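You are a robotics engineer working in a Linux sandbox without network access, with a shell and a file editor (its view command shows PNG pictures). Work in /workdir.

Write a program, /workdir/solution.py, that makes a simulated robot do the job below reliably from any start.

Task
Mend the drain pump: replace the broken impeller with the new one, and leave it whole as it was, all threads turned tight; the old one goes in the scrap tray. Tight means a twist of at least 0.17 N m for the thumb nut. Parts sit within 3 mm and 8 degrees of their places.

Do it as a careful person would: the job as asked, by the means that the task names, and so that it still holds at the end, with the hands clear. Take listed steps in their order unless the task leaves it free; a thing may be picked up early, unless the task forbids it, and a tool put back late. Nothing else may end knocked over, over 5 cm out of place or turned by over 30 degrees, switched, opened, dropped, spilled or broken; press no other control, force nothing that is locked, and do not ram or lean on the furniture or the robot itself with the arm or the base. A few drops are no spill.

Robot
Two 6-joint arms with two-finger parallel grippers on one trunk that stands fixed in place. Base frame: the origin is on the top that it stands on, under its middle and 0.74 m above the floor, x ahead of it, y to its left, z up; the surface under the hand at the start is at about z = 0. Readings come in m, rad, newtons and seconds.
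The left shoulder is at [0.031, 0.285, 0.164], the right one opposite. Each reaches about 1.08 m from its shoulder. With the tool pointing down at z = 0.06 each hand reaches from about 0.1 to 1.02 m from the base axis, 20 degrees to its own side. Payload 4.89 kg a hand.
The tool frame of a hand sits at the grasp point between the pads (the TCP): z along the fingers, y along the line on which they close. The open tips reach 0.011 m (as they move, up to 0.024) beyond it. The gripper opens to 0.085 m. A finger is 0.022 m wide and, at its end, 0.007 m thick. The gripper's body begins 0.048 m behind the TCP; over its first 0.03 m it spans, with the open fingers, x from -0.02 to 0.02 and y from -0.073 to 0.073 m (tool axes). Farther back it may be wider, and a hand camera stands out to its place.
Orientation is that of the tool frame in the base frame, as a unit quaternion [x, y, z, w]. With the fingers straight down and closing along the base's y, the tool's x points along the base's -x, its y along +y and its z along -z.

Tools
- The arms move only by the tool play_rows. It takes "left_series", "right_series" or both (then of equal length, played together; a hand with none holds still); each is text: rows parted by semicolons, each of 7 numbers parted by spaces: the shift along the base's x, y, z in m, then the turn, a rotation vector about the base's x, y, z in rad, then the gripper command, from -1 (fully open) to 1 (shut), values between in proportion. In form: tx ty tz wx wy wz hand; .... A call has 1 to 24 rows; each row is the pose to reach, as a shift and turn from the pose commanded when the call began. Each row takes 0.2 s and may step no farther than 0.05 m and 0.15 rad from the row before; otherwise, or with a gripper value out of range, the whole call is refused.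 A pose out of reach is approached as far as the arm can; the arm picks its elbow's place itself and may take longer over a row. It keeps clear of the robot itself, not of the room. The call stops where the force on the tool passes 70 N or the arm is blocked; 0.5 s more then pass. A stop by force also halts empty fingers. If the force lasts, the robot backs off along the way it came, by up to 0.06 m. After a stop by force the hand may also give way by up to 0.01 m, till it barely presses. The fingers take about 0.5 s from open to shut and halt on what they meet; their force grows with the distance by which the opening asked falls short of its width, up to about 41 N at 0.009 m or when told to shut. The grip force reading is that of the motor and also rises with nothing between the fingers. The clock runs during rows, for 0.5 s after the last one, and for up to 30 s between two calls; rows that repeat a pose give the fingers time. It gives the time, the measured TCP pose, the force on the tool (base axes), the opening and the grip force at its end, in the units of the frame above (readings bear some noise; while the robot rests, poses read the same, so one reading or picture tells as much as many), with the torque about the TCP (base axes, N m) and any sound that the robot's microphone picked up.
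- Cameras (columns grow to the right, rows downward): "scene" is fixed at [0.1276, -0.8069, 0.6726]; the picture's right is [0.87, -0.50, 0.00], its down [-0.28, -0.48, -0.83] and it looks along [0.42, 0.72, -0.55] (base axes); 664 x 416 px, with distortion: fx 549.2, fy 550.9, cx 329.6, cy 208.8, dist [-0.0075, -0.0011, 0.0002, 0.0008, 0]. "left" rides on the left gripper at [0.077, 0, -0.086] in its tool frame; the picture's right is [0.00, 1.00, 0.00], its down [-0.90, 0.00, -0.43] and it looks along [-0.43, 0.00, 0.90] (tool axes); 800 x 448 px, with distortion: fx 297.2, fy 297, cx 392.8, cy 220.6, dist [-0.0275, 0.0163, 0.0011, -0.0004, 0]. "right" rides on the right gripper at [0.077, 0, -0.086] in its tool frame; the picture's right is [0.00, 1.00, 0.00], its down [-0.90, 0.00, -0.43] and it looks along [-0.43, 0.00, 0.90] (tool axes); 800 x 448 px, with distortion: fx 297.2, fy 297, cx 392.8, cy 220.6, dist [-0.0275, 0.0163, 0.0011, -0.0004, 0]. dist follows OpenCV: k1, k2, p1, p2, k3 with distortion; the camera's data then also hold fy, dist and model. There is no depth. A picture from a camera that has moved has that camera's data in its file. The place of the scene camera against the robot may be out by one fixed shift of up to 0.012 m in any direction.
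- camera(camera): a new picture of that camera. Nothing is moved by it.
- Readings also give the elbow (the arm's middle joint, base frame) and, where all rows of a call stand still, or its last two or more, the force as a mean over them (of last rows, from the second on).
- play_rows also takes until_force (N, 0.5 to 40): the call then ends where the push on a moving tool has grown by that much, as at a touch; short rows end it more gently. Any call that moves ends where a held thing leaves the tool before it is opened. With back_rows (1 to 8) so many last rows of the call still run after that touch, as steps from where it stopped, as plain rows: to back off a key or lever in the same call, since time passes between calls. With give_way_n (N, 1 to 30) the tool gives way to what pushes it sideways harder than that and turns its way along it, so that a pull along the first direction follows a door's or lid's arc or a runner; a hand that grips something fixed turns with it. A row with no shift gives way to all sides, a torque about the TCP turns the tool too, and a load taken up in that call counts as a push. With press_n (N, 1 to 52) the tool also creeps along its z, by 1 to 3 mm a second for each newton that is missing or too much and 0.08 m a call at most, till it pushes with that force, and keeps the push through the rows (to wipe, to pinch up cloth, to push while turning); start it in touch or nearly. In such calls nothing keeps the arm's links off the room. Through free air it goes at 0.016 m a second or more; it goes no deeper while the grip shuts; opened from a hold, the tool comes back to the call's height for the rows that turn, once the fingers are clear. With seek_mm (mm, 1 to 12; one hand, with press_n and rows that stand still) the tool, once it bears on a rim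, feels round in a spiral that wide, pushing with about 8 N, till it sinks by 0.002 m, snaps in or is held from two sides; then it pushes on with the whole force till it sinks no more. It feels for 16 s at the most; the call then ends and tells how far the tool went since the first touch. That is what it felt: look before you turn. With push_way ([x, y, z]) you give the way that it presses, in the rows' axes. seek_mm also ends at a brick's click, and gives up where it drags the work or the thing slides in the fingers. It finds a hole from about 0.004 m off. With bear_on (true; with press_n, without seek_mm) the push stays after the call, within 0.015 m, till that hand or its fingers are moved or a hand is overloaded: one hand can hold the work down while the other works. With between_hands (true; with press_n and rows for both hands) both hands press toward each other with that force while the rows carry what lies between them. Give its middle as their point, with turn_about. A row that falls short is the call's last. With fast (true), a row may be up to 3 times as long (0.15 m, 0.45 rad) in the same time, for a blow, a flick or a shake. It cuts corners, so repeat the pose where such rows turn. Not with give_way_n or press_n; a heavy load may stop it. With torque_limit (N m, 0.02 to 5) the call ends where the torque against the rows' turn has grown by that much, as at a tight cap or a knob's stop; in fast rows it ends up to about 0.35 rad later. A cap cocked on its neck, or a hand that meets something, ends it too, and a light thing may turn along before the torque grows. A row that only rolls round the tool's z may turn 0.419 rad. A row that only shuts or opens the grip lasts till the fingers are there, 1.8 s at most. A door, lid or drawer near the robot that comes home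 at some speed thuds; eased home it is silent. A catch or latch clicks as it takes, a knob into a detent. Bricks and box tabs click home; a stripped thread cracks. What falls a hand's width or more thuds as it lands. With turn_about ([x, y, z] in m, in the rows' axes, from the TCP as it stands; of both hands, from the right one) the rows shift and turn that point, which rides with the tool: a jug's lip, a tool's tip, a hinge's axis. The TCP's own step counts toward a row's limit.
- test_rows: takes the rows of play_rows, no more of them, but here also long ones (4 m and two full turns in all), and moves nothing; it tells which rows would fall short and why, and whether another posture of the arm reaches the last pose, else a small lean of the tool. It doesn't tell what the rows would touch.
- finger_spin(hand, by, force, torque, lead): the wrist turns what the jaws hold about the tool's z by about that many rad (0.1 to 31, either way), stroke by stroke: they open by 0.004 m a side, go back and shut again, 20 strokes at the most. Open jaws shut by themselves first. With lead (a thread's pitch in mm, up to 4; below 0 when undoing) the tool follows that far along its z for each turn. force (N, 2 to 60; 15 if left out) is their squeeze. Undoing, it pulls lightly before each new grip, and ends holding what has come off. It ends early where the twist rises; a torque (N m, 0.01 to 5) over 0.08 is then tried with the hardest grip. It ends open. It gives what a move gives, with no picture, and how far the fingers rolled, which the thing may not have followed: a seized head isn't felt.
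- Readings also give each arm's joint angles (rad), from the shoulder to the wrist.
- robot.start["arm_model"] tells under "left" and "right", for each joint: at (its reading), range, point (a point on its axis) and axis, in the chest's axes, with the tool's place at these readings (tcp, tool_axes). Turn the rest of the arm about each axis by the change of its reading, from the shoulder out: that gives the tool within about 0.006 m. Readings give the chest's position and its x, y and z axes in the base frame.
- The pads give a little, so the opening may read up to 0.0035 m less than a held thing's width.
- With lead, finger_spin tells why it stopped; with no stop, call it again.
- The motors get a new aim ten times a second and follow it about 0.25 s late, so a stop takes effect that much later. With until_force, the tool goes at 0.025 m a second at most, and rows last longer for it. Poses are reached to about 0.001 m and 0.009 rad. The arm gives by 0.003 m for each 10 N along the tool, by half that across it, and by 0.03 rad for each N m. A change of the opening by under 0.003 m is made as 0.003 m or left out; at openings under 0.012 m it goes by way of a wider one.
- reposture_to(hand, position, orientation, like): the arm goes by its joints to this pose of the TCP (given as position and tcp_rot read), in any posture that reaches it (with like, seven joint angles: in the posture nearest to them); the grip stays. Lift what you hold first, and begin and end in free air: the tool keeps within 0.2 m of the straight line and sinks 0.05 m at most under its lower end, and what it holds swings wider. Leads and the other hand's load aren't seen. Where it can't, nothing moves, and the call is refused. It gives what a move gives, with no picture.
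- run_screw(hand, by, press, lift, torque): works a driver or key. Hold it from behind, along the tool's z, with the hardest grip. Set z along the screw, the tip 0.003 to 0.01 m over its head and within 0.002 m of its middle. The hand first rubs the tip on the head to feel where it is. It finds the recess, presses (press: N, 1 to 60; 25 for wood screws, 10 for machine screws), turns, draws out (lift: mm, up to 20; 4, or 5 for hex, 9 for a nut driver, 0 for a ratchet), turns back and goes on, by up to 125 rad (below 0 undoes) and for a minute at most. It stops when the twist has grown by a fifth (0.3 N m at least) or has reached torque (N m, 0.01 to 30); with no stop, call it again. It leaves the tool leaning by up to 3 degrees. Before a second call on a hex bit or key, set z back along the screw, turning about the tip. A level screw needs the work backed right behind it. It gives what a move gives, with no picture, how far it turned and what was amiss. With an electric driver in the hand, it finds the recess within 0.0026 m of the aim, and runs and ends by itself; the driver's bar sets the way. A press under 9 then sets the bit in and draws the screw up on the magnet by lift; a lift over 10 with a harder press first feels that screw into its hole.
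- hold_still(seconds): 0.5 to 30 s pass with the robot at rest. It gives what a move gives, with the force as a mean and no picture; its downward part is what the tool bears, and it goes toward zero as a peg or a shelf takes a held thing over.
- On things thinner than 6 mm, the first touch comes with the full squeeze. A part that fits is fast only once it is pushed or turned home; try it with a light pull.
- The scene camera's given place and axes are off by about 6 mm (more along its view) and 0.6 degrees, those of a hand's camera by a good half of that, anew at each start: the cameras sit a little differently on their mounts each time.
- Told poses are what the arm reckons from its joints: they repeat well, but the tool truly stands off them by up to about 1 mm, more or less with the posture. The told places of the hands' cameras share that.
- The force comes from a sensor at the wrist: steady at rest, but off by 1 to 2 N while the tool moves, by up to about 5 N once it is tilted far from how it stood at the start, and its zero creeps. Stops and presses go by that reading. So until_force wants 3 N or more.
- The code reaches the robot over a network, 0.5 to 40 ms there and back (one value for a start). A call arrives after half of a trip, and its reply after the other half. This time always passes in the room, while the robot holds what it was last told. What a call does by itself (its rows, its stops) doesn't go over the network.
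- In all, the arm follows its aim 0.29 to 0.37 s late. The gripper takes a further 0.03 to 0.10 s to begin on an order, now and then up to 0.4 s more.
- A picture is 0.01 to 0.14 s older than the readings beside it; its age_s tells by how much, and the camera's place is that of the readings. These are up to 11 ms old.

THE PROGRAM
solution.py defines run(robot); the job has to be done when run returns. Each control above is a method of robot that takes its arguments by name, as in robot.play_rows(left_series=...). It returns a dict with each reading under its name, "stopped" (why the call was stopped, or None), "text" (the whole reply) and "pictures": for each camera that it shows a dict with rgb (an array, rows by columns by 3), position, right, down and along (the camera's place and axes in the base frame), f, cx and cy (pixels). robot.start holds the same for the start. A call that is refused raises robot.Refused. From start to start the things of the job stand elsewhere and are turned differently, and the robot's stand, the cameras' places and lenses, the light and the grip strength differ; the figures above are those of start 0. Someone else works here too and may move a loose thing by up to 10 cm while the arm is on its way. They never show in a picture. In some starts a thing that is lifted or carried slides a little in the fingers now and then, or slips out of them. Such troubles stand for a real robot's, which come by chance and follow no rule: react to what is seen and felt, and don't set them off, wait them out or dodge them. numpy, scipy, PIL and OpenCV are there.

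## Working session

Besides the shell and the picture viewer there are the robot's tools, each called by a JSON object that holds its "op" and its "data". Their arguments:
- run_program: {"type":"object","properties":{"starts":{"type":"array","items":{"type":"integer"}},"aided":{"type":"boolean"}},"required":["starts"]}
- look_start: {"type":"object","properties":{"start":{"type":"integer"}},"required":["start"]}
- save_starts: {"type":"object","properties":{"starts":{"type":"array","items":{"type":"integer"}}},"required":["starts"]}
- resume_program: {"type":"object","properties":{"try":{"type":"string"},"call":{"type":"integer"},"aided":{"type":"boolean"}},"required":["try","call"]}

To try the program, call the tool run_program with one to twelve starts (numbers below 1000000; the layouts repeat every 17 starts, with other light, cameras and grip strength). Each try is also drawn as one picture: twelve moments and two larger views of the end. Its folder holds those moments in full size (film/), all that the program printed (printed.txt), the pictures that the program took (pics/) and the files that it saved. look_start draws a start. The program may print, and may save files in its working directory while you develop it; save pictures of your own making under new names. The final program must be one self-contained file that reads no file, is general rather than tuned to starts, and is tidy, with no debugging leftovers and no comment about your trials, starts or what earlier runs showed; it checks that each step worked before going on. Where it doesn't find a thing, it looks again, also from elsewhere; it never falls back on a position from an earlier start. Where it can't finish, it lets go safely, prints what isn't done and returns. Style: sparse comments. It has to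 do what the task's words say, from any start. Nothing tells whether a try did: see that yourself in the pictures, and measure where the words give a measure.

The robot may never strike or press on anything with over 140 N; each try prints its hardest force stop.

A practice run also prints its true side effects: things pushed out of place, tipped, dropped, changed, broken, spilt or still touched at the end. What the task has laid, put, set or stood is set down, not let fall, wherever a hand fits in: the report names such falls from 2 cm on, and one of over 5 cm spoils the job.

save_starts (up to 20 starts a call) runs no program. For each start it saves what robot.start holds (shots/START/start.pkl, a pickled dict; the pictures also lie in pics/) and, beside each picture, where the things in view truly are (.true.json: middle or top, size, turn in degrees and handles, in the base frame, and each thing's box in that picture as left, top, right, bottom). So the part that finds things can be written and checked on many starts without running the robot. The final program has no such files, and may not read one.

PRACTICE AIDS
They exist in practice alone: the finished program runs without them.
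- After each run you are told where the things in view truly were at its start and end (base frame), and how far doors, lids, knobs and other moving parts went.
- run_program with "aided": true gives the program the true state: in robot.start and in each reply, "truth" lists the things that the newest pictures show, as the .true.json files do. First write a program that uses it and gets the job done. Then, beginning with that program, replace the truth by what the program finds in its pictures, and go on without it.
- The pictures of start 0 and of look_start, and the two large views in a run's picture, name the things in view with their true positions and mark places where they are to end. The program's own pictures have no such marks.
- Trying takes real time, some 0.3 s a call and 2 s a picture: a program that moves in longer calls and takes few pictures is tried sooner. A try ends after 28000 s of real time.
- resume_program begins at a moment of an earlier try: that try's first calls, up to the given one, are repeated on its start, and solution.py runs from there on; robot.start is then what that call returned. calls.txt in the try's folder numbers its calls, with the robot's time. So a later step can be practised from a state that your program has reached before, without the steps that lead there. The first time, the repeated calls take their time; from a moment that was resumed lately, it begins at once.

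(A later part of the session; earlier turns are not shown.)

```bash
cd /workdir && ls && wc -l src/*.py && cat build.sh && cat src/a_head.py src/b_shapes.py
```

```text
build.sh
dev
pics
runs
shots
solution.py
src
start0
   61 src/a_head.py
  166 src/b_shapes.py
  153 src/c_vision.py
   95 src/d_hand.py
  699 src/e_job.py
 1174 total
#!/bin/bash
cd /workdir; cat src/*.py > solution.py
[ "$1" = final ] || cat dev/hooks.py >> solution.py
python -c "import ast;compile(open('solution.py').read(),'s','exec');exec(open('solution.py').read())" && wc -l solution.py
"""Replace the impeller of the drain pump.

The right hand does the work and finds everything with its own camera, by fitting
solid models of the parts to the edges in its pictures. The left hand holds the motor
down while the old impeller is pulled.
"""
import cv2
import numpy as np
from scipy import ndimage
from scipy.spatial import cKDTree
from scipy.spatial.transform import Rotation

PI = np.pi
MM = 0.001
UP = np.array([0.0, 0.0, 1.0])


def turn_z(angle):
    return Rotation.from_rotvec([0, 0, angle]).as_matrix()


def wrap(angle, period=2 * PI):
    return (angle + period / 2) % period - period / 2


def unit(v):
    return v / np.maximum(np.linalg.norm(v, axis=-1, keepdims=True), 1e-12)


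class Pose:
    def __init__(self, p=(0, 0, 0), R=None):
        self.p = np.array(p, float)
        self.R = np.eye(3) if R is None else np.array(R, float)

    def __call__(self, points):
        return np.asarray(points, float) @ self.R.T + self.p

    def __matmul__(self, other):
        return Pose(self(other.p), self.R @ other.R)

    def inverse(self):
        return Pose(-self.p @ self.R, self.R.T)

    def raised(self, dz):
        return Pose(self.p + dz * UP, self.R)

    def nudged(self, change, axes=np.eye(3)):
        """Shifted along and turned about the axes by the six numbers."""
        return Pose(self.p + axes @ change[:3], Rotation.from_rotvec(axes @ change[3:]).as_matrix() @ self.R)

    @property
    def yaw(self):
        return np.arctan2(-self.R[0, 1], self.R[1, 1])

    @property
    def tilt(self):
        return np.arccos(np.clip(self.R[2, 2], -1, 1))


def upright(x, y, z, yaw=0.0):
    return Pose((x, y, z), turn_z(yaw))


# ---------------------------------------------------------------- solid models (sizes in mm)

def line_samples(a, b, step):
    length = np.linalg.norm(b - a)
    n = max(1, int(length / step))
    share = (np.arange(n)[:, None] + 0.5) / n
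    return a + share * (b - a), np.tile((b - a) / length, (n, 1))


def slab(start, way, low, high):
    way = np.where(np.abs(way) < 1e-12, 1e-12, way)
    a, b = (low - start) / way, (high - start) / way
    return np.minimum(a, b), np.maximum(a, b)


class Box:
    def __init__(self, x, y, z, drawn=True):
        self.low, self.high = np.sort(np.array([x, y, z], float).T, axis=0) * MM
        self.drawn = drawn

    def edges(self, eye, step):
        for axis in range(3):
            j, k = (axis + 1) % 3, (axis + 2) % 3
            for u in (self.low[j], self.high[j]):
                for v in (self.low[k], self.high[k]):
                    a, b = self.low.copy(), self.high.copy()
                    a[j], a[k] = b[j], b[k] = u, v
                    yield line_samples(a, b, step)

    def span(self, start, way):
        enter, leave = slab(start, way, self.low, self.high)
        return enter.max(axis=1), leave.min(axis=1)


class Ring:
    """A circle on a face, such as the mouth of a hole."""

    def __init__(self, radius, level, at=(0, 0), axis=2):
        self.radius, self.levels, self.drawn = radius * MM, [level * MM], True
        self.frame = np.roll(np.eye(3), -(axis + 1), axis=0)
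        self.at = np.array(at) * MM

    def edges(self, eye, step):
        n = max(14, int(2 * PI * self.radius / step))
        angle = 2 * PI * np.arange(n) / n
        c, s = np.cos(angle), np.sin(angle)
        for level in self.levels:
            points = np.c_[self.at + self.radius * np.c_[c, s], np.full(n, level)]
            yield points @ self.frame, np.c_[-s, c, np.zeros(n)] @ self.frame

    def span(self, start, way):
        return np.ones(len(start)), np.zeros(len(start))


class Cylinder(Ring):
    def __init__(self, radius, levels, at=(0, 0), axis=2, drawn=True):
        super().__init__(radius, 0, at, axis)
        self.levels, self.drawn = [level * MM for level in levels], drawn

    def edges(self, eye, step):
        yield from super().edges(eye, step)
        offset = (self.frame @ eye)[:2] - self.at
        distance = np.linalg.norm(offset)
        if distance > 1.5 * self.radius:
            for side in (-1, 1):
                angle = np.arctan2(offset[1], offset[0]) + side * np.arccos(self.radius / distance)
                spot = self.at + self.radius * np.array([np.cos(angle), np.sin(angle)])
                yield line_samples(*(np.r_[spot, level] @ self.frame for level in self.levels), step)

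    def span(self, start, way):
        start, way = start @ self.frame.T, way @ self.frame.T
        offset = start[:, :2] - self.at
        a = np.maximum((way[:, :2] ** 2).sum(axis=1), 1e-12)
        b = (offset * way[:, :2]).sum(axis=1)
        root = np.sqrt(np.maximum(b * b - a * ((offset ** 2).sum(axis=1) - self.radius ** 2), 0))
        enter, leave = slab(start[:, 2], way[:, 2], *self.levels)
        return np.maximum(enter, (-b - root) / a), np.minimum(leave, (-b + root) / a)


class Model:
    def __init__(self, *solids):
        self.solids = solids

    def hides(self, points, eye):
        way = unit(eye - points)
        reach = np.linalg.norm(eye - points, axis=1)
        hidden = np.zeros(len(points), bool)
        for solid in self.solids:
            enter, leave = solid.span(points, way)
            hidden |= np.minimum(leave, reach) - np.maximum(enter, 0) > 0.5 * MM
        return hidden

    def all_edges(self, eye, step):
        for solid in self.solids:
            if solid.drawn:
                yield from solid.edges(eye, step)

    def cloud(self):
        eye = np.array([1.0, 0.0, 0.0])
        return np.concatenate([points for solid in self.solids for points, _ in solid.edges(eye, 6 * MM)])

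    def edges(self, eye, step):
        points, tangents = (np.concatenate(column) for column in zip(*self.all_edges(eye, step)))
        seen = ~self.hides(points, eye)
        return points[seen], tangents[seen]


class Group(Model):
    """Several models, each at its pose, as one."""

    def __init__(self, *members):
        self.members = members

    def hides(self, points, eye):
        return np.any([model.hides(pose.inverse()(points), pose.inverse()(eye)) for model, pose in self.members], axis=0)

    def all_edges(self, eye, step):
        for model, pose in self.members:
            for points, tangents in model.all_edges(pose.inverse()(eye), step):
                yield pose(points), tangents @ pose.R.T


SIDES = (-1, 1)
STUD_Y = 56
NUT = Model(Cylinder(7, (0, 6)), Cylinder(12.4, (6, 16)), Ring(3.3, 16), Ring(3.3, 0))
PLATE = Model(Box((-23.9, 23.9), (-68, 68), (0, 4)), Ring(17.5, 4), Ring(17.5, 0),
              *(Box((21.6 * s, 23.9 * s), (-36, 36), (4, 12.8)) for s in SIDES),
              *(Ring(3.5, z, (0, STUD_Y * s)) for s in SIDES for z in (0, 4)))
HOUSING = Model(Cylinder(36, (0, 34)), Cylinder(16, (34, 65)), Ring(11.8, 66.3),
                Cylinder(11.2, (-72, -34), (0, 18.2), axis=0))
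IMPELLER = Model(Cylinder(7.5, (0, 25.7)), Box((-21, 21), (-1.5, 1.5), (1, 13.7)),
                 Box((-1.5, 1.5), (-21, 21), (1, 13.7)))
TRAY = Model(Box((-55, 55), (-45, 45), (24.9, 25)), Box((-52, 52), (-42, 42), (24.9, 25)))
MOTOR = Model(Box((-49.9, 49.9), (-70, 70), (0, 3)), Box((-30, 30), (-30, 30), (3, 52), drawn=False),
              Box((30, 48), (-25, 25), (8, 46), drawn=False), Box((-56, -42), (-18, 18), (54, 78), drawn=False),
              Cylinder(41.7, (52, 62), drawn=False), Ring(41.8, 67.5), Ring(30.8, 62), Ring(36, 62),
              Box((-10, 10), (-68, 68), (54.3, 60.3)),
              *(Cylinder(5.7, (60, 92.5), (0, STUD_Y * s), drawn=False) for s in SIDES),
              *(Cylinder(2.5, (92.5, 113.5), (0, STUD_Y * s)) for s in SIDES))


def finger_reach(gap):
    """How far the fingertips stand beyond the tool point at this opening."""
    return np.sqrt(0.0575 ** 2 - (gap / 2 - 0.0055) ** 2) - 0.033


def gripper_model(gap):
    inner, tip = gap / 2 / MM - 0.4, finger_reach(gap) / MM + 1
    solids = [Box((-40, 40), (-45, 45), (-140, -46))]
    for s in SIDES:
        solids += [Box((-12, 12), (inner * s, (inner + 9) * s), (-60, tip)),
                   Box((-15, 15), ((inner + 2) * s, (inner + 17) * s), (-60, tip - 16)),
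                   Box((-20, 20), (min(inner, 14) * s, 76 * s), (-80, tip - 46))]
    return Model(*solids)


def distances_from_hand(tool, gap, points):
    """How far each point stays from the hand and its camera as they come in along the tool's z."""
    local, distances = tool.inverse()(points), []
    for box in (*gripper_model(gap).solids, Box((40, 100), (-25, 25), (-120, -66))):
        outside = np.maximum(np.maximum(box.low - local, local - box.high), 0)
        outside[:, 2] = np.maximum(local[:, 2] - box.high[2], 0)
        distances.append(np.linalg.norm(outside, axis=1))
    return np.min(distances, axis=0)
```

```bash
cd /workdir && cat src/c_vision.py src/d_hand.py
```

```text
# ---------------------------------------------------------------- pictures

class View:
    """One picture of the hand camera, with the tool's pose and opening when it was taken."""

    def __init__(self, picture, tool, gap, mount):
        self.told = Pose(picture["position"], np.array([picture[k] for k in ("right", "down", "along")]).T)
        self.camera = self.told @ mount
        self.focal = np.array([picture["f"], picture.get("fy", picture["f"])])
        self.centre = np.array([picture["cx"], picture["cy"]])
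        self.dist = np.array(picture.get("dist", np.zeros(5)), float)
        self.rgb = cv2.GaussianBlur(picture["rgb"].astype(np.float32), (0, 0), 0.7)
        self.tone = np.log(self.rgb + 25)
        self.tool, self.gripper = tool, (gripper_model(gap), tool)

    def project(self, points, camera=None):
        camera = camera or self.camera
        q = (points - camera.p) @ camera.R
        depth = np.maximum(q[..., 2], 1e-3)
        x, y = np.clip(q[..., 0] / depth, -3, 3), np.clip(q[..., 1] / depth, -3, 3)
        k1, k2, p1, p2, k3 = self.dist
        r2 = x * x + y * y
        radial = 1 + r2 * (k1 + r2 * (k2 + r2 * k3))
        return self.centre + self.focal * np.stack([x * radial + 2 * p1 * x * y + p2 * (r2 + 2 * x * x),
                                                    y * radial + p1 * (r2 + 2 * y * y) + 2 * p2 * x * y], -1)

    def shows(self, points, blockers=()):
        pixels = self.project(points)
        seen = ((pixels > 3) & (pixels < np.array(self.rgb.shape[1::-1]) - 4)).all(axis=1)
        for model, pose in (self.gripper, *blockers):
            back = pose.inverse()
            seen &= ~model.hides(back(points), back(self.camera.p))
        return seen

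    def sample(self, image, pixels):
        grid = np.asarray(pixels, np.float32)
        grid = grid if grid.ndim == 3 else grid[None]
        values = cv2.remap(image, grid[..., 0], grid[..., 1], cv2.INTER_LINEAR, borderMode=cv2.BORDER_REPLICATE)
        return values if np.ndim(pixels) == 3 else values[0]

    def outline(self, model, pose, blockers=(), spacing=3.0):
        """The model's edges that this picture should show: own points, pixels and normals."""
        step = spacing * np.linalg.norm(pose.p - self.camera.p) / self.focal[0]
        points, tangents = model.edges(pose.inverse()(self.camera.p), step)
        pixels = self.project(pose(points))
        along = self.project(pose(points + step * tangents)) - pixels
        keep = self.shows(pose(points), blockers) & (np.linalg.norm(along, axis=1) > 0.25 * spacing)
        return points[keep], pixels[keep], unit(along[keep])[:, ::-1] * [1, -1]

    def edge_offsets(self, pixels, normals, reach):
        """Distance along each normal to the likeliest edge, and that edge's strength (0 to 1)."""
        steps = np.arange(-reach - 1, reach + 1.01, 0.5)
        line = pixels[:, None] + steps[None, :, None] * normals[:, None]
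        beside = normals[:, None, ::-1] * [1, -1]
        profile = sum(self.sample(self.rgb, line + k * beside) for k in (-1, 0, 1)) / 3
        slope = np.sqrt(((profile[:, 2:] - profile[:, :-2]) ** 2).mean(axis=2))
        before, here, after = slope[:, :-2], slope[:, 1:-1], slope[:, 2:]
        steps = steps[2:-2]
        faint = 0.03 * (profile[:, 2:-2].mean(axis=2) + 25)
        strength = np.where((here >= before) & (here > after), here ** 2 / (here ** 2 + faint ** 2), 0)
        best = np.argmax(strength * np.exp(-0.7 * (steps / reach) ** 2), axis=1)
        pick = np.arange(len(best)), best
        bend = np.minimum(before[pick] - 2 * here[pick] + after[pick], -1e-9)
        return steps[best] + np.clip(0.25 * (before[pick] - after[pick]) / bend, -0.25, 0.25), strength[pick]

    def support(self, model, pose, blockers=()):
        """The share of the model's visible edges that the picture bears out."""
        _, pixels, normals = self.outline(model, pose, blockers)
        if len(pixels) < 12:
            return 0.0
        offsets, strength = self.edge_offsets(pixels, normals, 2.0)
        return float(np.mean(strength * np.exp(-(offsets / 1.2) ** 2)))

    def edge_field(self, grid, cell, blockers):
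        """Edge directions (as doubled angles) of the picture, laid onto a level grid."""
        pixel = np.linalg.norm(grid - self.camera.p, axis=-1).min() / self.focal[0]
        flat = self.sample(cv2.GaussianBlur(self.tone, (0, 0), max(0.3, 0.5 * cell / pixel)), self.project(grid))
        along_x, along_y = np.gradient(flat, axis=(0, 1))
        field = ((along_x + 1j * along_y) ** 2).mean(axis=2)
        seen = self.shows(grid[::2, ::2].reshape(-1, 3), blockers).reshape(grid[::2, ::2].shape[:2])
        seen = seen.repeat(2, axis=0).repeat(2, axis=1)[:grid.shape[0], :grid.shape[1]]
        return ndimage.gaussian_filter(seen * field / (np.abs(field) + 0.03 ** 2), 0.6).astype(np.complex64)

    def matches(self, model, base, span, yaws, blockers=(), count=4, cell=1.5 * MM):
        """The likeliest poses of the model within a span of the base pose, at its height and lean."""
        points, tangents = model.edges(base.inverse()(base.p + 10 * UP), 2 * cell)
        points, tangents = points @ base.R.T, tangents @ base.R.T
        level = np.flatnonzero(np.abs(tangents[:, 2]) < 0.7)
        level = level[::max(1, len(level) // 120)]
        points, tangents = points[level], tangents[level]
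        margin = int(np.hypot(points[:, 0], points[:, 1]).max() / cell) + 2
        half = (np.array(span) / cell).astype(int)
        axes = [base.p[k] + cell * np.arange(-half[k] - margin, half[k] + margin + 1) for k in (0, 1)]
        heights = np.round(points[:, 2] / (2 * cell)) * 2 * cell
        fields = {h: self.edge_field(np.stack(np.meshgrid(*axes, [base.p[2] + h], indexing="ij"), -1)[:, :, 0],
                                     cell, blockers) for h in set(heights)}
        scores = np.zeros((len(yaws), *(2 * half + 1)), np.float32)
        for score, yaw in zip(scores, yaws):
            cells = np.round(points @ turn_z(yaw).T / cell).astype(int) + margin
            wanted = -np.exp(-2j * (np.arctan2(tangents[:, 1], tangents[:, 0]) + yaw)).astype(np.complex64)
            for (i, j, _), h, direction in zip(cells, heights, wanted):
                score += (fields[h][i:i + score.shape[0], j:j + score.shape[1]] * direction).real
        best = scores.max(axis=0)
        peaks = np.argwhere(best == ndimage.maximum_filter(best, 7))
        peaks = peaks[np.argsort(-best[tuple(peaks.T)])[:count]]
        return [Pose(base.p + cell * np.r_[peak - half, 0], turn_z(yaws[scores[:, peak[0], peak[1]].argmax()]) @ base.R)
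                for peak in peaks]

    def tint(self, points):
        """Red against blue and red against green at these points."""
        red, green, blue = np.log(np.median(self.sample(self.rgb, self.project(points)), axis=0) + 5)
        return np.array([red - blue, red - green])


def adjust(views, arrange, count, blockers=(), reaches=(6, 4, 3, 2, 2)):
    """Find the numbers that lay the bodies' edges onto the pictures' edges.

    arrange(numbers) gives each view's camera and the bodies; a number of 1 is a likely error.
    """
    numbers = np.zeros(count)
    for reach in reaches:
        cameras, bodies = arrange(numbers)
        nudged = [arrange(numbers + 0.01 * e) for e in np.eye(count)]
        rows, wanted, weights = [], [], []
        for i, view in enumerate(views):
            view.camera = cameras[i]
            for k, body in enumerate(bodies):
                points, pixels, normals = view.outline(*body, [*bodies[:k], *bodies[k + 1:], *blockers])
                if len(points) < 8:
                    continue
                offsets, strength = view.edge_offsets(pixels, normals, reach)
                shifts = [view.project(b[k][1](points), c[i]) - pixels for c, b in nudged]
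                rows.append((np.array(shifts) * normals).sum(axis=2).T / 0.01)
                wanted.append(offsets)
                weights.append(strength)
        if not rows:
            break
        rows, wanted, weights = np.concatenate(rows), np.concatenate(wanted), np.concatenate(weights)
        step = np.zeros(count)
        for _ in range(5):
            w = weights / (1 + ((wanted - rows @ step) / (0.3 * reach)) ** 2) ** 2
            step = np.linalg.solve(rows.T @ (w[:, None] * rows) + np.eye(count), rows.T @ (w * wanted) - numbers)
        numbers = numbers + step
    return numbers


def fit(views, model, pose, freedom, blockers=(), reaches=(6, 4, 3, 2, 2), axes=np.eye(3)):
    """freedom: the likely error for shifts along and turns about the axes (0 holds one fixed)."""
    cameras = [view.camera for view in views]
    numbers = adjust(views, lambda n: (cameras, [(model, pose.nudged(n * freedom, axes))]), 6, blockers, reaches)
    return pose.nudged(numbers * freedom, axes)


# ---------------------------------------------------------------- moving a hand
# An aim is (x, y, z, lean about x, lean about y, yaw); its yaw may run past half a turn.

DOWN = np.diag([-1.0, 1.0, -1.0])
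HIGHER = np.array([0, 0, 1.0, 0, 0, 0])


def tool_pose(aim):
    return Pose(aim[:3], turn_z(aim[5]) @ Rotation.from_rotvec([aim[3], aim[4], 0]).as_matrix() @ DOWN)


def aim_for(tool, near_yaw=0.6):
    turn = tool.R @ DOWN
    quat = Rotation.from_matrix(turn).as_quat()
    yaw = near_yaw + wrap(2 * np.arctan2(quat[2], quat[3]) - near_yaw)
    return np.r_[tool.p, Rotation.from_matrix(turn_z(-yaw) @ turn).as_rotvec()[:2], yaw]


def plumb(position, yaw):
    return np.r_[position, 0, 0, yaw]


class Hand:
    def __init__(self, robot, side):
        self.robot, self.side, self.reply = robot, side, robot.start
        self.opening = self.gap if self.read("finger_force") < 5 else 0.0
        self.catch_up()

    def read(self, name):
        return np.array(self.reply[f"{self.side}_{name}"], float)

    @property
    def gap(self):
        return float(self.read("finger_gap"))

    @property
    def tool(self):
        return Pose(self.read("position"), Rotation.from_quat(self.read("tcp_rot")).as_matrix())

    @property
    def middle_yaw(self):
        """The yaw at which the wrist is in the middle of its range."""
        return self.read("joint angles")[0] * (1 if self.side == "right" else -1)

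    def measured(self):
        wrist = self.read("joint angles")[6] * (1 if self.side == "right" else -1)
        return aim_for(self.tool, self.middle_yaw - wrist)

    def catch_up(self):
        """Count further moves from where the tool really is."""
        self.aim = self.measured()

    def play(self, steps, **options):
        """Play (aim, opening) steps as one call. True if the last aim was reached."""
        start, rows = tool_pose(self.aim), []
        for aim, opening in steps:
            turn = Rotation.from_matrix(tool_pose(aim).R @ start.R.T).as_rotvec()
            if abs(turn[2] - (aim[5] - self.aim[5])) > PI:
                turn -= 2 * PI * unit(turn)
            row = (*(aim[:3] - start.p), *turn, np.clip(1 - 2 * opening / 0.085, -1, 1))
            rows.append(" ".join(f"{value:.5f}" for value in row))
        self.reply = self.robot.play_rows(**{f"{self.side}_series": ";".join(rows)}, **options)
        self.aim, self.opening = steps[-1]
        error = self.measured() - self.aim
        reached = not self.reply["stopped"] and np.abs(error[:3]).max() < 4 * MM and np.abs(error[3:]).max() < 0.1
        if not reached or "press_n" in options:
            self.catch_up()
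        return reached

    def move(self, aim, opening=None, step=0.04, **options):
        opening = self.opening if opening is None else opening
        change = aim - self.aim
        count = max(1, int(np.ceil(max(np.linalg.norm(change[:3]) / step, np.linalg.norm(change[3:]) / 0.135))))
        steps = [(self.aim + change * k / count, opening) for k in (*range(1, count + 1), count)]
        return all(self.play(steps[k:k + 21], **options) for k in range(0, len(steps), 21))

    def feel(self, aim, force=5.0, step=2 * MM):
        """Move slowly until something is touched. True if nothing was."""
        return self.move(aim, step=step, until_force=force)

    def press(self, force, rows=6, **options):
        self.play([(self.aim, self.opening)] * rows, press_n=force, **options)

    def set_opening(self, opening):
        self.play([(self.aim, opening)] * 2)

    def rolling(self, angle, rise, opening):
        count = max(1, int(np.ceil(abs(angle) / 0.41)))
        return [(self.aim + np.array([0, 0, rise, 0, 0, angle]) * k / count, opening) for k in range(1, count + 1)]

    def regrip(self, yaw, opening):
        back = self.rolling(yaw - self.aim[5], 0, opening)
        return self.play([(self.aim, opening)] * 2 + back + [back[-1]] * 2 + [(back[-1][0], 0.0)])
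```

```bash
cd /workdir && sed -n 1,330p src/e_job.py
```

```text
# ---------------------------------------------------------------- the parts

class Stuck(Exception):
    """The job cannot go on."""


    """A part was lost or would not go in, and has to be taken anew."""


def circle(radius, z, at=(0, 0)):
    angle = np.arange(8) * PI / 4
    return np.c_[at[0] + radius * np.cos(angle), at[1] + radius * np.sin(angle), np.full(8, z)] * MM


# Limits of red against blue and of red against green, compared with the mat.
GREY = ((-0.35, -0.2), (0.35, 0.25))
BRASS = ((0.55, -0.1), (3.0, 0.6))
BROWN = ((0.35, 0.08), (3.0, 0.7))
RED = ((0.5, 0.55), (4.0, 4.0))


class Part:
    """Sizes are given in mm. grip: the tool point's height over the underside; lead_in: the height
    over its seat at which the part first meets the pump; period: the turn after which it looks the same."""

    def __init__(self, name, model, colour, face, period, width=0, opening=0, grip=0, grip_yaws=(0,),
                 seat=(0, 0, 0), lead_in=0, play=(0, 0, 0), least_support=0.48):
        self.name, self.model, self.colour, self.face, self.period = name, model, colour, face, period
        self.width, self.opening, self.grip, self.lead_in = width * MM, opening * MM, grip * MM, lead_in * MM
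        self.grip_yaws, self.seat, self.least_support = grip_yaws, Pose(np.array(seat) * MM), least_support
        self.play = np.array([play[0] * MM, play[1] * MM, 0, 0, 0, play[2]])
        self.cloud = model.cloud()
        self.height, self.radius = self.cloud[:, 2].max(), np.hypot(*self.cloud[:, :2].T).max()
        self.pose, self.in_hand, self.seated = None, None, False


def thumb_nut(side):
    return Part(f"{'left' if side > 0 else 'right'} thumb nut", NUT, BRASS, circle(8, 16), 0, 24.8, 34, 27.5,
                np.arange(12) * PI / 6, (0, side * STUD_Y, 100), 14)


def impeller(name, colour, least_support):
    return Part(name, IMPELLER, colour, circle(4, 26), PI / 2, 14.8, 26, 41, np.arange(4) * PI / 2,
                (0, 0, 64), 13, (0, 0, 0.2), least_support)


BOARD_HEIGHT = 0.009
BOARD = np.array([[-0.172, -0.382], [0.112, 0.382]])  # its free top, from the pump's axis
TRAY_FLOOR = 4 * MM
CARRY_HEIGHT = 0.2
YAW_RANGE = (-1.6, 2.75)
RIGHT_ARM_BASE = np.array([0.06, -0.42])
FLAT = np.array([3 * MM, 3 * MM, 0, 0, 0, 0.05])

PITCH = 1 * MM
THREAD = 6.1 * MM
STROKE = 2.62  # half the wrist's swing
TIGHT = 0.25


# ---------------------------------------------------------------- finding things

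class Bench:
    """The hands and what is known about the things on the board."""

    def __init__(self, robot):
        self.robot = robot
        self.hand, self.helper = Hand(robot, "right"), Hand(robot, "left")
        self.nuts = [thumb_nut(side) for side in SIDES]
        self.plate = Part("clamp plate", PLATE, GREY, circle(8, 4, (0, 38)), PI, 47.9, 60, 24,
                          (PI / 2, -PI / 2), (0, 0, 96), 33, (1, 1, 0.02))
        self.housing = Part("housing", HOUSING, GREY, circle(28, 34), 2 * PI, 32, 48, 65,
                            (0, 0.5, -0.5, 1.0, -1.0), (0, 0, 62), 12, (1, 1, 0.03), 0.5)
        self.old = impeller("broken impeller", BROWN, 0.35)
        self.new = impeller("new impeller", GREY, 0.48)
        self.tray = Part("scrap tray", TRAY, RED, circle(28, 4), PI, least_support=0.35)
        self.parts = [self.housing, self.plate, *self.nuts, self.old, self.new, self.tray]
        self.mount, self.mat_tint, self.pump, self.held = Pose(), np.zeros(2), None, None

    def look(self):
        picture = self.robot.camera(camera="right")["pictures"]["right"]
        return View(picture, self.hand.tool, self.hand.gap, self.mount)

    def standing(self, but=None):
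        return [p for p in self.parts if p.pose is not None and p is not but and p is not self.held]

    def hand_blockers(self):
        held = [(self.held.model, self.hand.tool @ self.held.in_hand)] if self.held else []
        return [(gripper_model(self.helper.gap), self.helper.tool), *held]

    def blockers(self, but):
        others = [(p.model, p.pose) for p in self.standing(but) if p is not self.tray]
        return [(MOTOR, self.pump), *others, *self.hand_blockers()]

    def obstacles(self, but):
        return np.concatenate([self.pump(MOTOR.cloud()), *(p.pose(p.cloud) for p in self.standing(but))])

    def in_tray(self, position):
        return self.tray.pose is not None and (np.abs(self.tray.pose.inverse()(position)[:2]) < (0.05, 0.04)).all()

    def travel(self, aim, height=CARRY_HEIGHT):
        """Rise, cross over and stop above the aim."""
        here, there = self.hand.aim.copy(), aim.copy()
        there[2] = height + (BOARD_HEIGHT if self.pump is None else self.pump.p[2])
        here[2] = max(here[2], there[2])
        for stop in (here, np.r_[there[:2], here[2], there[3:]], there):
            if np.abs(stop - self.hand.aim).max() > 1.5 * MM:
                self.go(stop)

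    def go(self, aim, **options):
        reached = self.hand.move(aim, **options)
        self.check_grip()
        if not reached and not self.hand.move(aim, **options):
            self.check_grip()
            raise Again("the hand did not get there")

    def check_grip(self):
        part = self.held
        if part and self.hand.gap < part.width - 4 * MM:
            self.held, part.pose, part.seated = None, None, False
            raise Again(f"the {part.name} slipped from the fingers")

    def find_pump(self):
        seated = [p for p in self.parts if p.seated]
        whole = Group((MOTOR, Pose()), *((p.model, p.seat) for p in seated))
        level = BOARD_HEIGHT if self.pump is None else self.pump.p[2]
        for x, y in ((0.36, -0.05), (0.36, -0.3), (0.36, 0.2), (0.3, -0.15), (0.45, -0.15)):
            self.travel(plumb((x, y, 0), 0), 0.3)
            view, blockers = self.look(), self.hand_blockers()
            poses = [fit([view], whole, pose, FLAT, blockers) for pose in view.matches(
                whole, upright(x, y, level), (0.18, 0.35), np.arange(0, 2 * PI, 0.06), blockers, cell=2.5 * MM)]
            pose = max(poses, key=lambda pose: view.support(whole, pose, blockers))
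            if view.support(whole, pose, blockers) > 0.4:
                self.pump = pose
                for part in seated:
                    part.pose = pose @ part.seat
                mat = np.mgrid[-0.16:0.1:12j, -0.36:0.36:25j, 0:0:1j].reshape(3, -1).T
                self.mat_tint = view.tint(pose(mat)[view.shows(pose(mat), blockers)])
                return view
        raise Stuck("the pump was not found")

    def measure_pump(self, views, calibrate=False):
        """Fit the pump with all that sits on it, and if asked the camera's mount. True if they fit."""
        seated = [p for p in self.standing() if p.seated]
        offsets = [self.pump.inverse() @ p.pose for p in seated]
        blockers = self.hand_blockers()
        freedom = np.array([np.repeat([4 * MM, 0.007], 3) * calibrate, FLAT + (0, 0, 2 * MM * calibrate, 0, 0, 0),
                            *(p.play for p in seated)])
        free = freedom > 0

        def state(numbers):
            changes = freedom.copy()
            changes[free] *= numbers
            pump = self.pump.nudged(changes[1])
            poses = [pump @ offset.nudged(change) for offset, change in zip(offsets, changes[2:])]
            return self.mount.nudged(changes[0]), pump, poses

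        def arrange(numbers):
            mount, pump, poses = state(numbers)
            return [view.told @ mount for view in views], [(MOTOR, pump), *zip((p.model for p in seated), poses)]

        reaches = (12, 9, 7, 5, 3, 2, 2, 1.5) if calibrate else (6, 4, 3, 2, 1.5)
        numbers = adjust(views, arrange, free.sum(), blockers, reaches)
        cameras, bodies = arrange(numbers)
        for view, camera in zip(views, cameras):
            view.camera = camera
        if np.mean([view.support(Group(*bodies), Pose(), blockers) for view in views]) < 0.45:
            return False
        self.mount, self.pump, poses = state(numbers)
        for part, pose in zip(seated, poses):
            part.pose = pose
        return True

    def calibrate(self):
        """Look at the pump from all sides, to learn how the camera really sits on the hand."""
        for _ in range(3):
            views = [self.find_pump()]
            x, y, z = self.pump.p
            for aim in (plumb((x, y, z + 0.19), -PI / 2), (x + 0.03, y, z + 0.2, 0, 0.45, 0),
                        (x - 0.04, y, z + 0.175, 0, -0.5, 0), *(plumb((x, y, z + 0.19), k * PI / 2) for k in range(3))):
                self.go(np.array(aim))
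                views.append(self.look())
            if self.measure_pump(views, calibrate=True):
                return
        raise Stuck("the pump does not look as expected")

    def has_colour(self, view, part, pose):
        tint = view.tint(pose(part.face)) - self.mat_tint
        return (tint > part.colour[0]).all() and (tint < part.colour[1]).all()

    def spot(self, view, part, centre, span):
        """Look for a loose part around a place on the board, and note its pose if it is there."""
        blockers = self.blockers(part)
        yaws = np.arange(0, part.period, 3 * MM / part.radius) if part.period else [0.0]
        twins = [p.pose.p for p in self.standing(part) if p.model is part.model]
        freedom = FLAT * (1, 1, 1, 1, 1, part.period > 0)
        best, most = None, part.least_support
        for pose in view.matches(part.model, upright(*centre[:2], self.pump.p[2]), span, yaws, blockers,
                                 cell=1.5 * MM if part.radius < 0.03 else 2 * MM):
            if part is not self.tray and self.in_tray(pose.p):
                pose = pose.raised(TRAY_FLOOR)
            pose = fit([view], part.model, pose, freedom, blockers)
            support = view.support(part.model, pose, blockers)
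            if (support > most and self.has_colour(view, part, pose)
                    and all(np.linalg.norm(pose.p - twin) > part.radius for twin in twins)):
                best, most = pose, support
        if best is not None:
            part.pose, part.seated = best, False
        return best is not None

    def sighted(self, part):
        """Take a picture and find the part in it, near its last place."""
        view = self.look()
        if not part.seated:
            return self.spot(view, part, part.pose.p, (0.12, 0.12))
        return self.measure_pump([view]) and self.sits(view, part)

    def sits(self, view, part):
        return view.support(part.model, part.pose, self.blockers(part)) > part.least_support - 0.1

    def search(self, part):
        """Find a part that is not where it was."""
        if part.seated:
            self.find_pump()
            return
        for x, y, yaw in ((-0.03, 0, 0), (-0.03, 0.2, 0), (-0.03, -0.2, 0), (0, 0.05, PI / 2), (0, -0.05, -PI / 2),
                          (0, 0, 2.7)):
            self.travel(plumb(self.pump((x, y, 0)), yaw), 0.28)
            if self.spot(self.look(), part, self.pump((-0.03, 0, 0)), (0.17, 0.42)):
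                return
        raise Stuck(f"the {part.name} was not found")

    def note_moves(self, view):
        """Follow the loose things that should be in this picture."""
        for part in self.standing():
            blockers = self.blockers(part)
            if (not part.seated and view.shows(part.pose(part.face), blockers).all()
                    and view.support(part.model, part.pose, blockers) < part.least_support):
                self.spot(view, part, part.pose.p, (0.12, 0.12))


# ---------------------------------------------------------------- handling

class Job(Bench):
    def fence(self):
        """Points before and behind the board, where the trunk and the leaflet stand."""
        along = np.arange(-0.4, 0.4, 0.02)
        return self.pump(np.concatenate([np.c_[np.full(40, x), along, np.full(40, 0.3)] for x in (-0.24, 0.17)]))

    def roomiest(self, part, aims):
        """Of the aims that the wrist reaches, the one with the most room around the hand."""
        points = np.concatenate([self.obstacles(part), self.fence()])

        def cost(aim):
            distances = distances_from_hand(tool_pose(aim), part.opening, points)
            beyond = max(0, YAW_RANGE[0] - aim[5], aim[5] - YAW_RANGE[1])
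            return np.exp(-distances / (3 * MM)).sum() + 0.05 * abs(aim[5] - 0.1) + 1000 * beyond

        return min(aims, key=cost)

    def grip_aim(self, part):
        position = part.pose.p + part.grip * UP
        if part.seated:
            return plumb(position, (PI / 2 if part is self.old else part.grip_yaws[0])
                         + (part.pose.yaw if part in (self.plate, self.housing) else self.pump.yaw))
        return self.roomiest(part, [plumb(position, 0.6 + wrap(part.pose.yaw + turn - 0.6)) for turn in part.grip_yaws])

    def grasp(self, part):
        hand = self.hand
        over = part.height - part.grip + finger_reach(part.opening) + 12 * MM
        for _ in range(6):
            if part.pose is None:
                self.search(part)
            self.travel(self.grip_aim(part))
            if not self.sighted(part):
                self.search(part)
                continue
            aim = self.grip_aim(part)
            self.travel(aim)
            self.go(aim + over * HIGHER, opening=part.opening)
            if not self.sighted(part) or np.linalg.norm(part.pose.p[:2] - aim[:2]) > 8 * MM:
                continue
            turn = wrap(self.grip_aim(part)[5] - aim[5], part.period) if part.period else 0
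            aim = plumb(part.pose.p + part.grip * UP, aim[5] + (turn if abs(turn) < 0.2 else 0))
            hand.catch_up()
            hand.move(aim + (over - 8 * MM) * HIGHER)
            if hand.feel(aim, 6, 4 * MM) or hand.aim[2] < aim[2] + 1.5 * MM:
                hand.set_opening(0)
                if abs(hand.gap - part.width) < 2.5 * MM:
                    return
                hand.set_opening(part.opening)
        raise Stuck(f"the {part.name} could not be gripped")

    def hold(self, part):
        """Note how the part, still at rest, lies in the shut fingers."""
        view = self.look()
        pose = fit([view], part.model, part.pose, FLAT * (1, 1, 1, 1, 1, part.period > 0), self.blockers(part))
        part.in_hand, self.held = view.tool.inverse() @ pose, part

    def follow_slide(self, view):
        """Measure the held part anew if it has slid in the fingers."""
        part, axes = self.held, view.tool.R
        before = view.tool @ part.in_hand
        freedom = np.array([2 * MM, 0.3 * MM, 2 * MM, 0.003, 0.05, 0.03 * (part.period > 0)])
        poses = [fit([view], part.model, before.nudged(np.array([x, 0, z, 0, tilt, 0]), axes), freedom, axes=axes)
                 for x, z, tilt in ((0, 0, 0), (0, 4 * MM, 0), (0, 8 * MM, 0), (3 * MM, 2 * MM, 0), (-3 * MM, 2 * MM, 0),
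                                    (0, 2 * MM, 0.15), (0, 2 * MM, -0.15))]
        pose = max(poses, key=lambda pose: view.support(part.model, pose))
        if view.support(part.model, pose) > view.support(part.model, before) + 0.12:
            part.in_hand = view.tool.inverse() @ pose
            return True
        return False

    def carry_aim(self, target):
        return aim_for(target @ self.held.in_hand.inverse())

    def handy(self, part, target):
        """Of the poses that look like the target, the one that is handiest for the wrist."""
        turns = np.arange(0, 2 * PI - 0.01, part.period or PI / 6)
        return min((Pose(target.p, turn_z(turn) @ target.R) for turn in turns),
                   key=lambda pose: abs(self.carry_aim(pose)[5] - 0.2))

    def let_go(self):
        part, self.held = self.held, None
        part.pose = self.hand.tool @ part.in_hand
        self.hand.set_opening(part.opening)
        self.hand.move(self.hand.aim + 0.03 * HIGHER, step=0.02)
```

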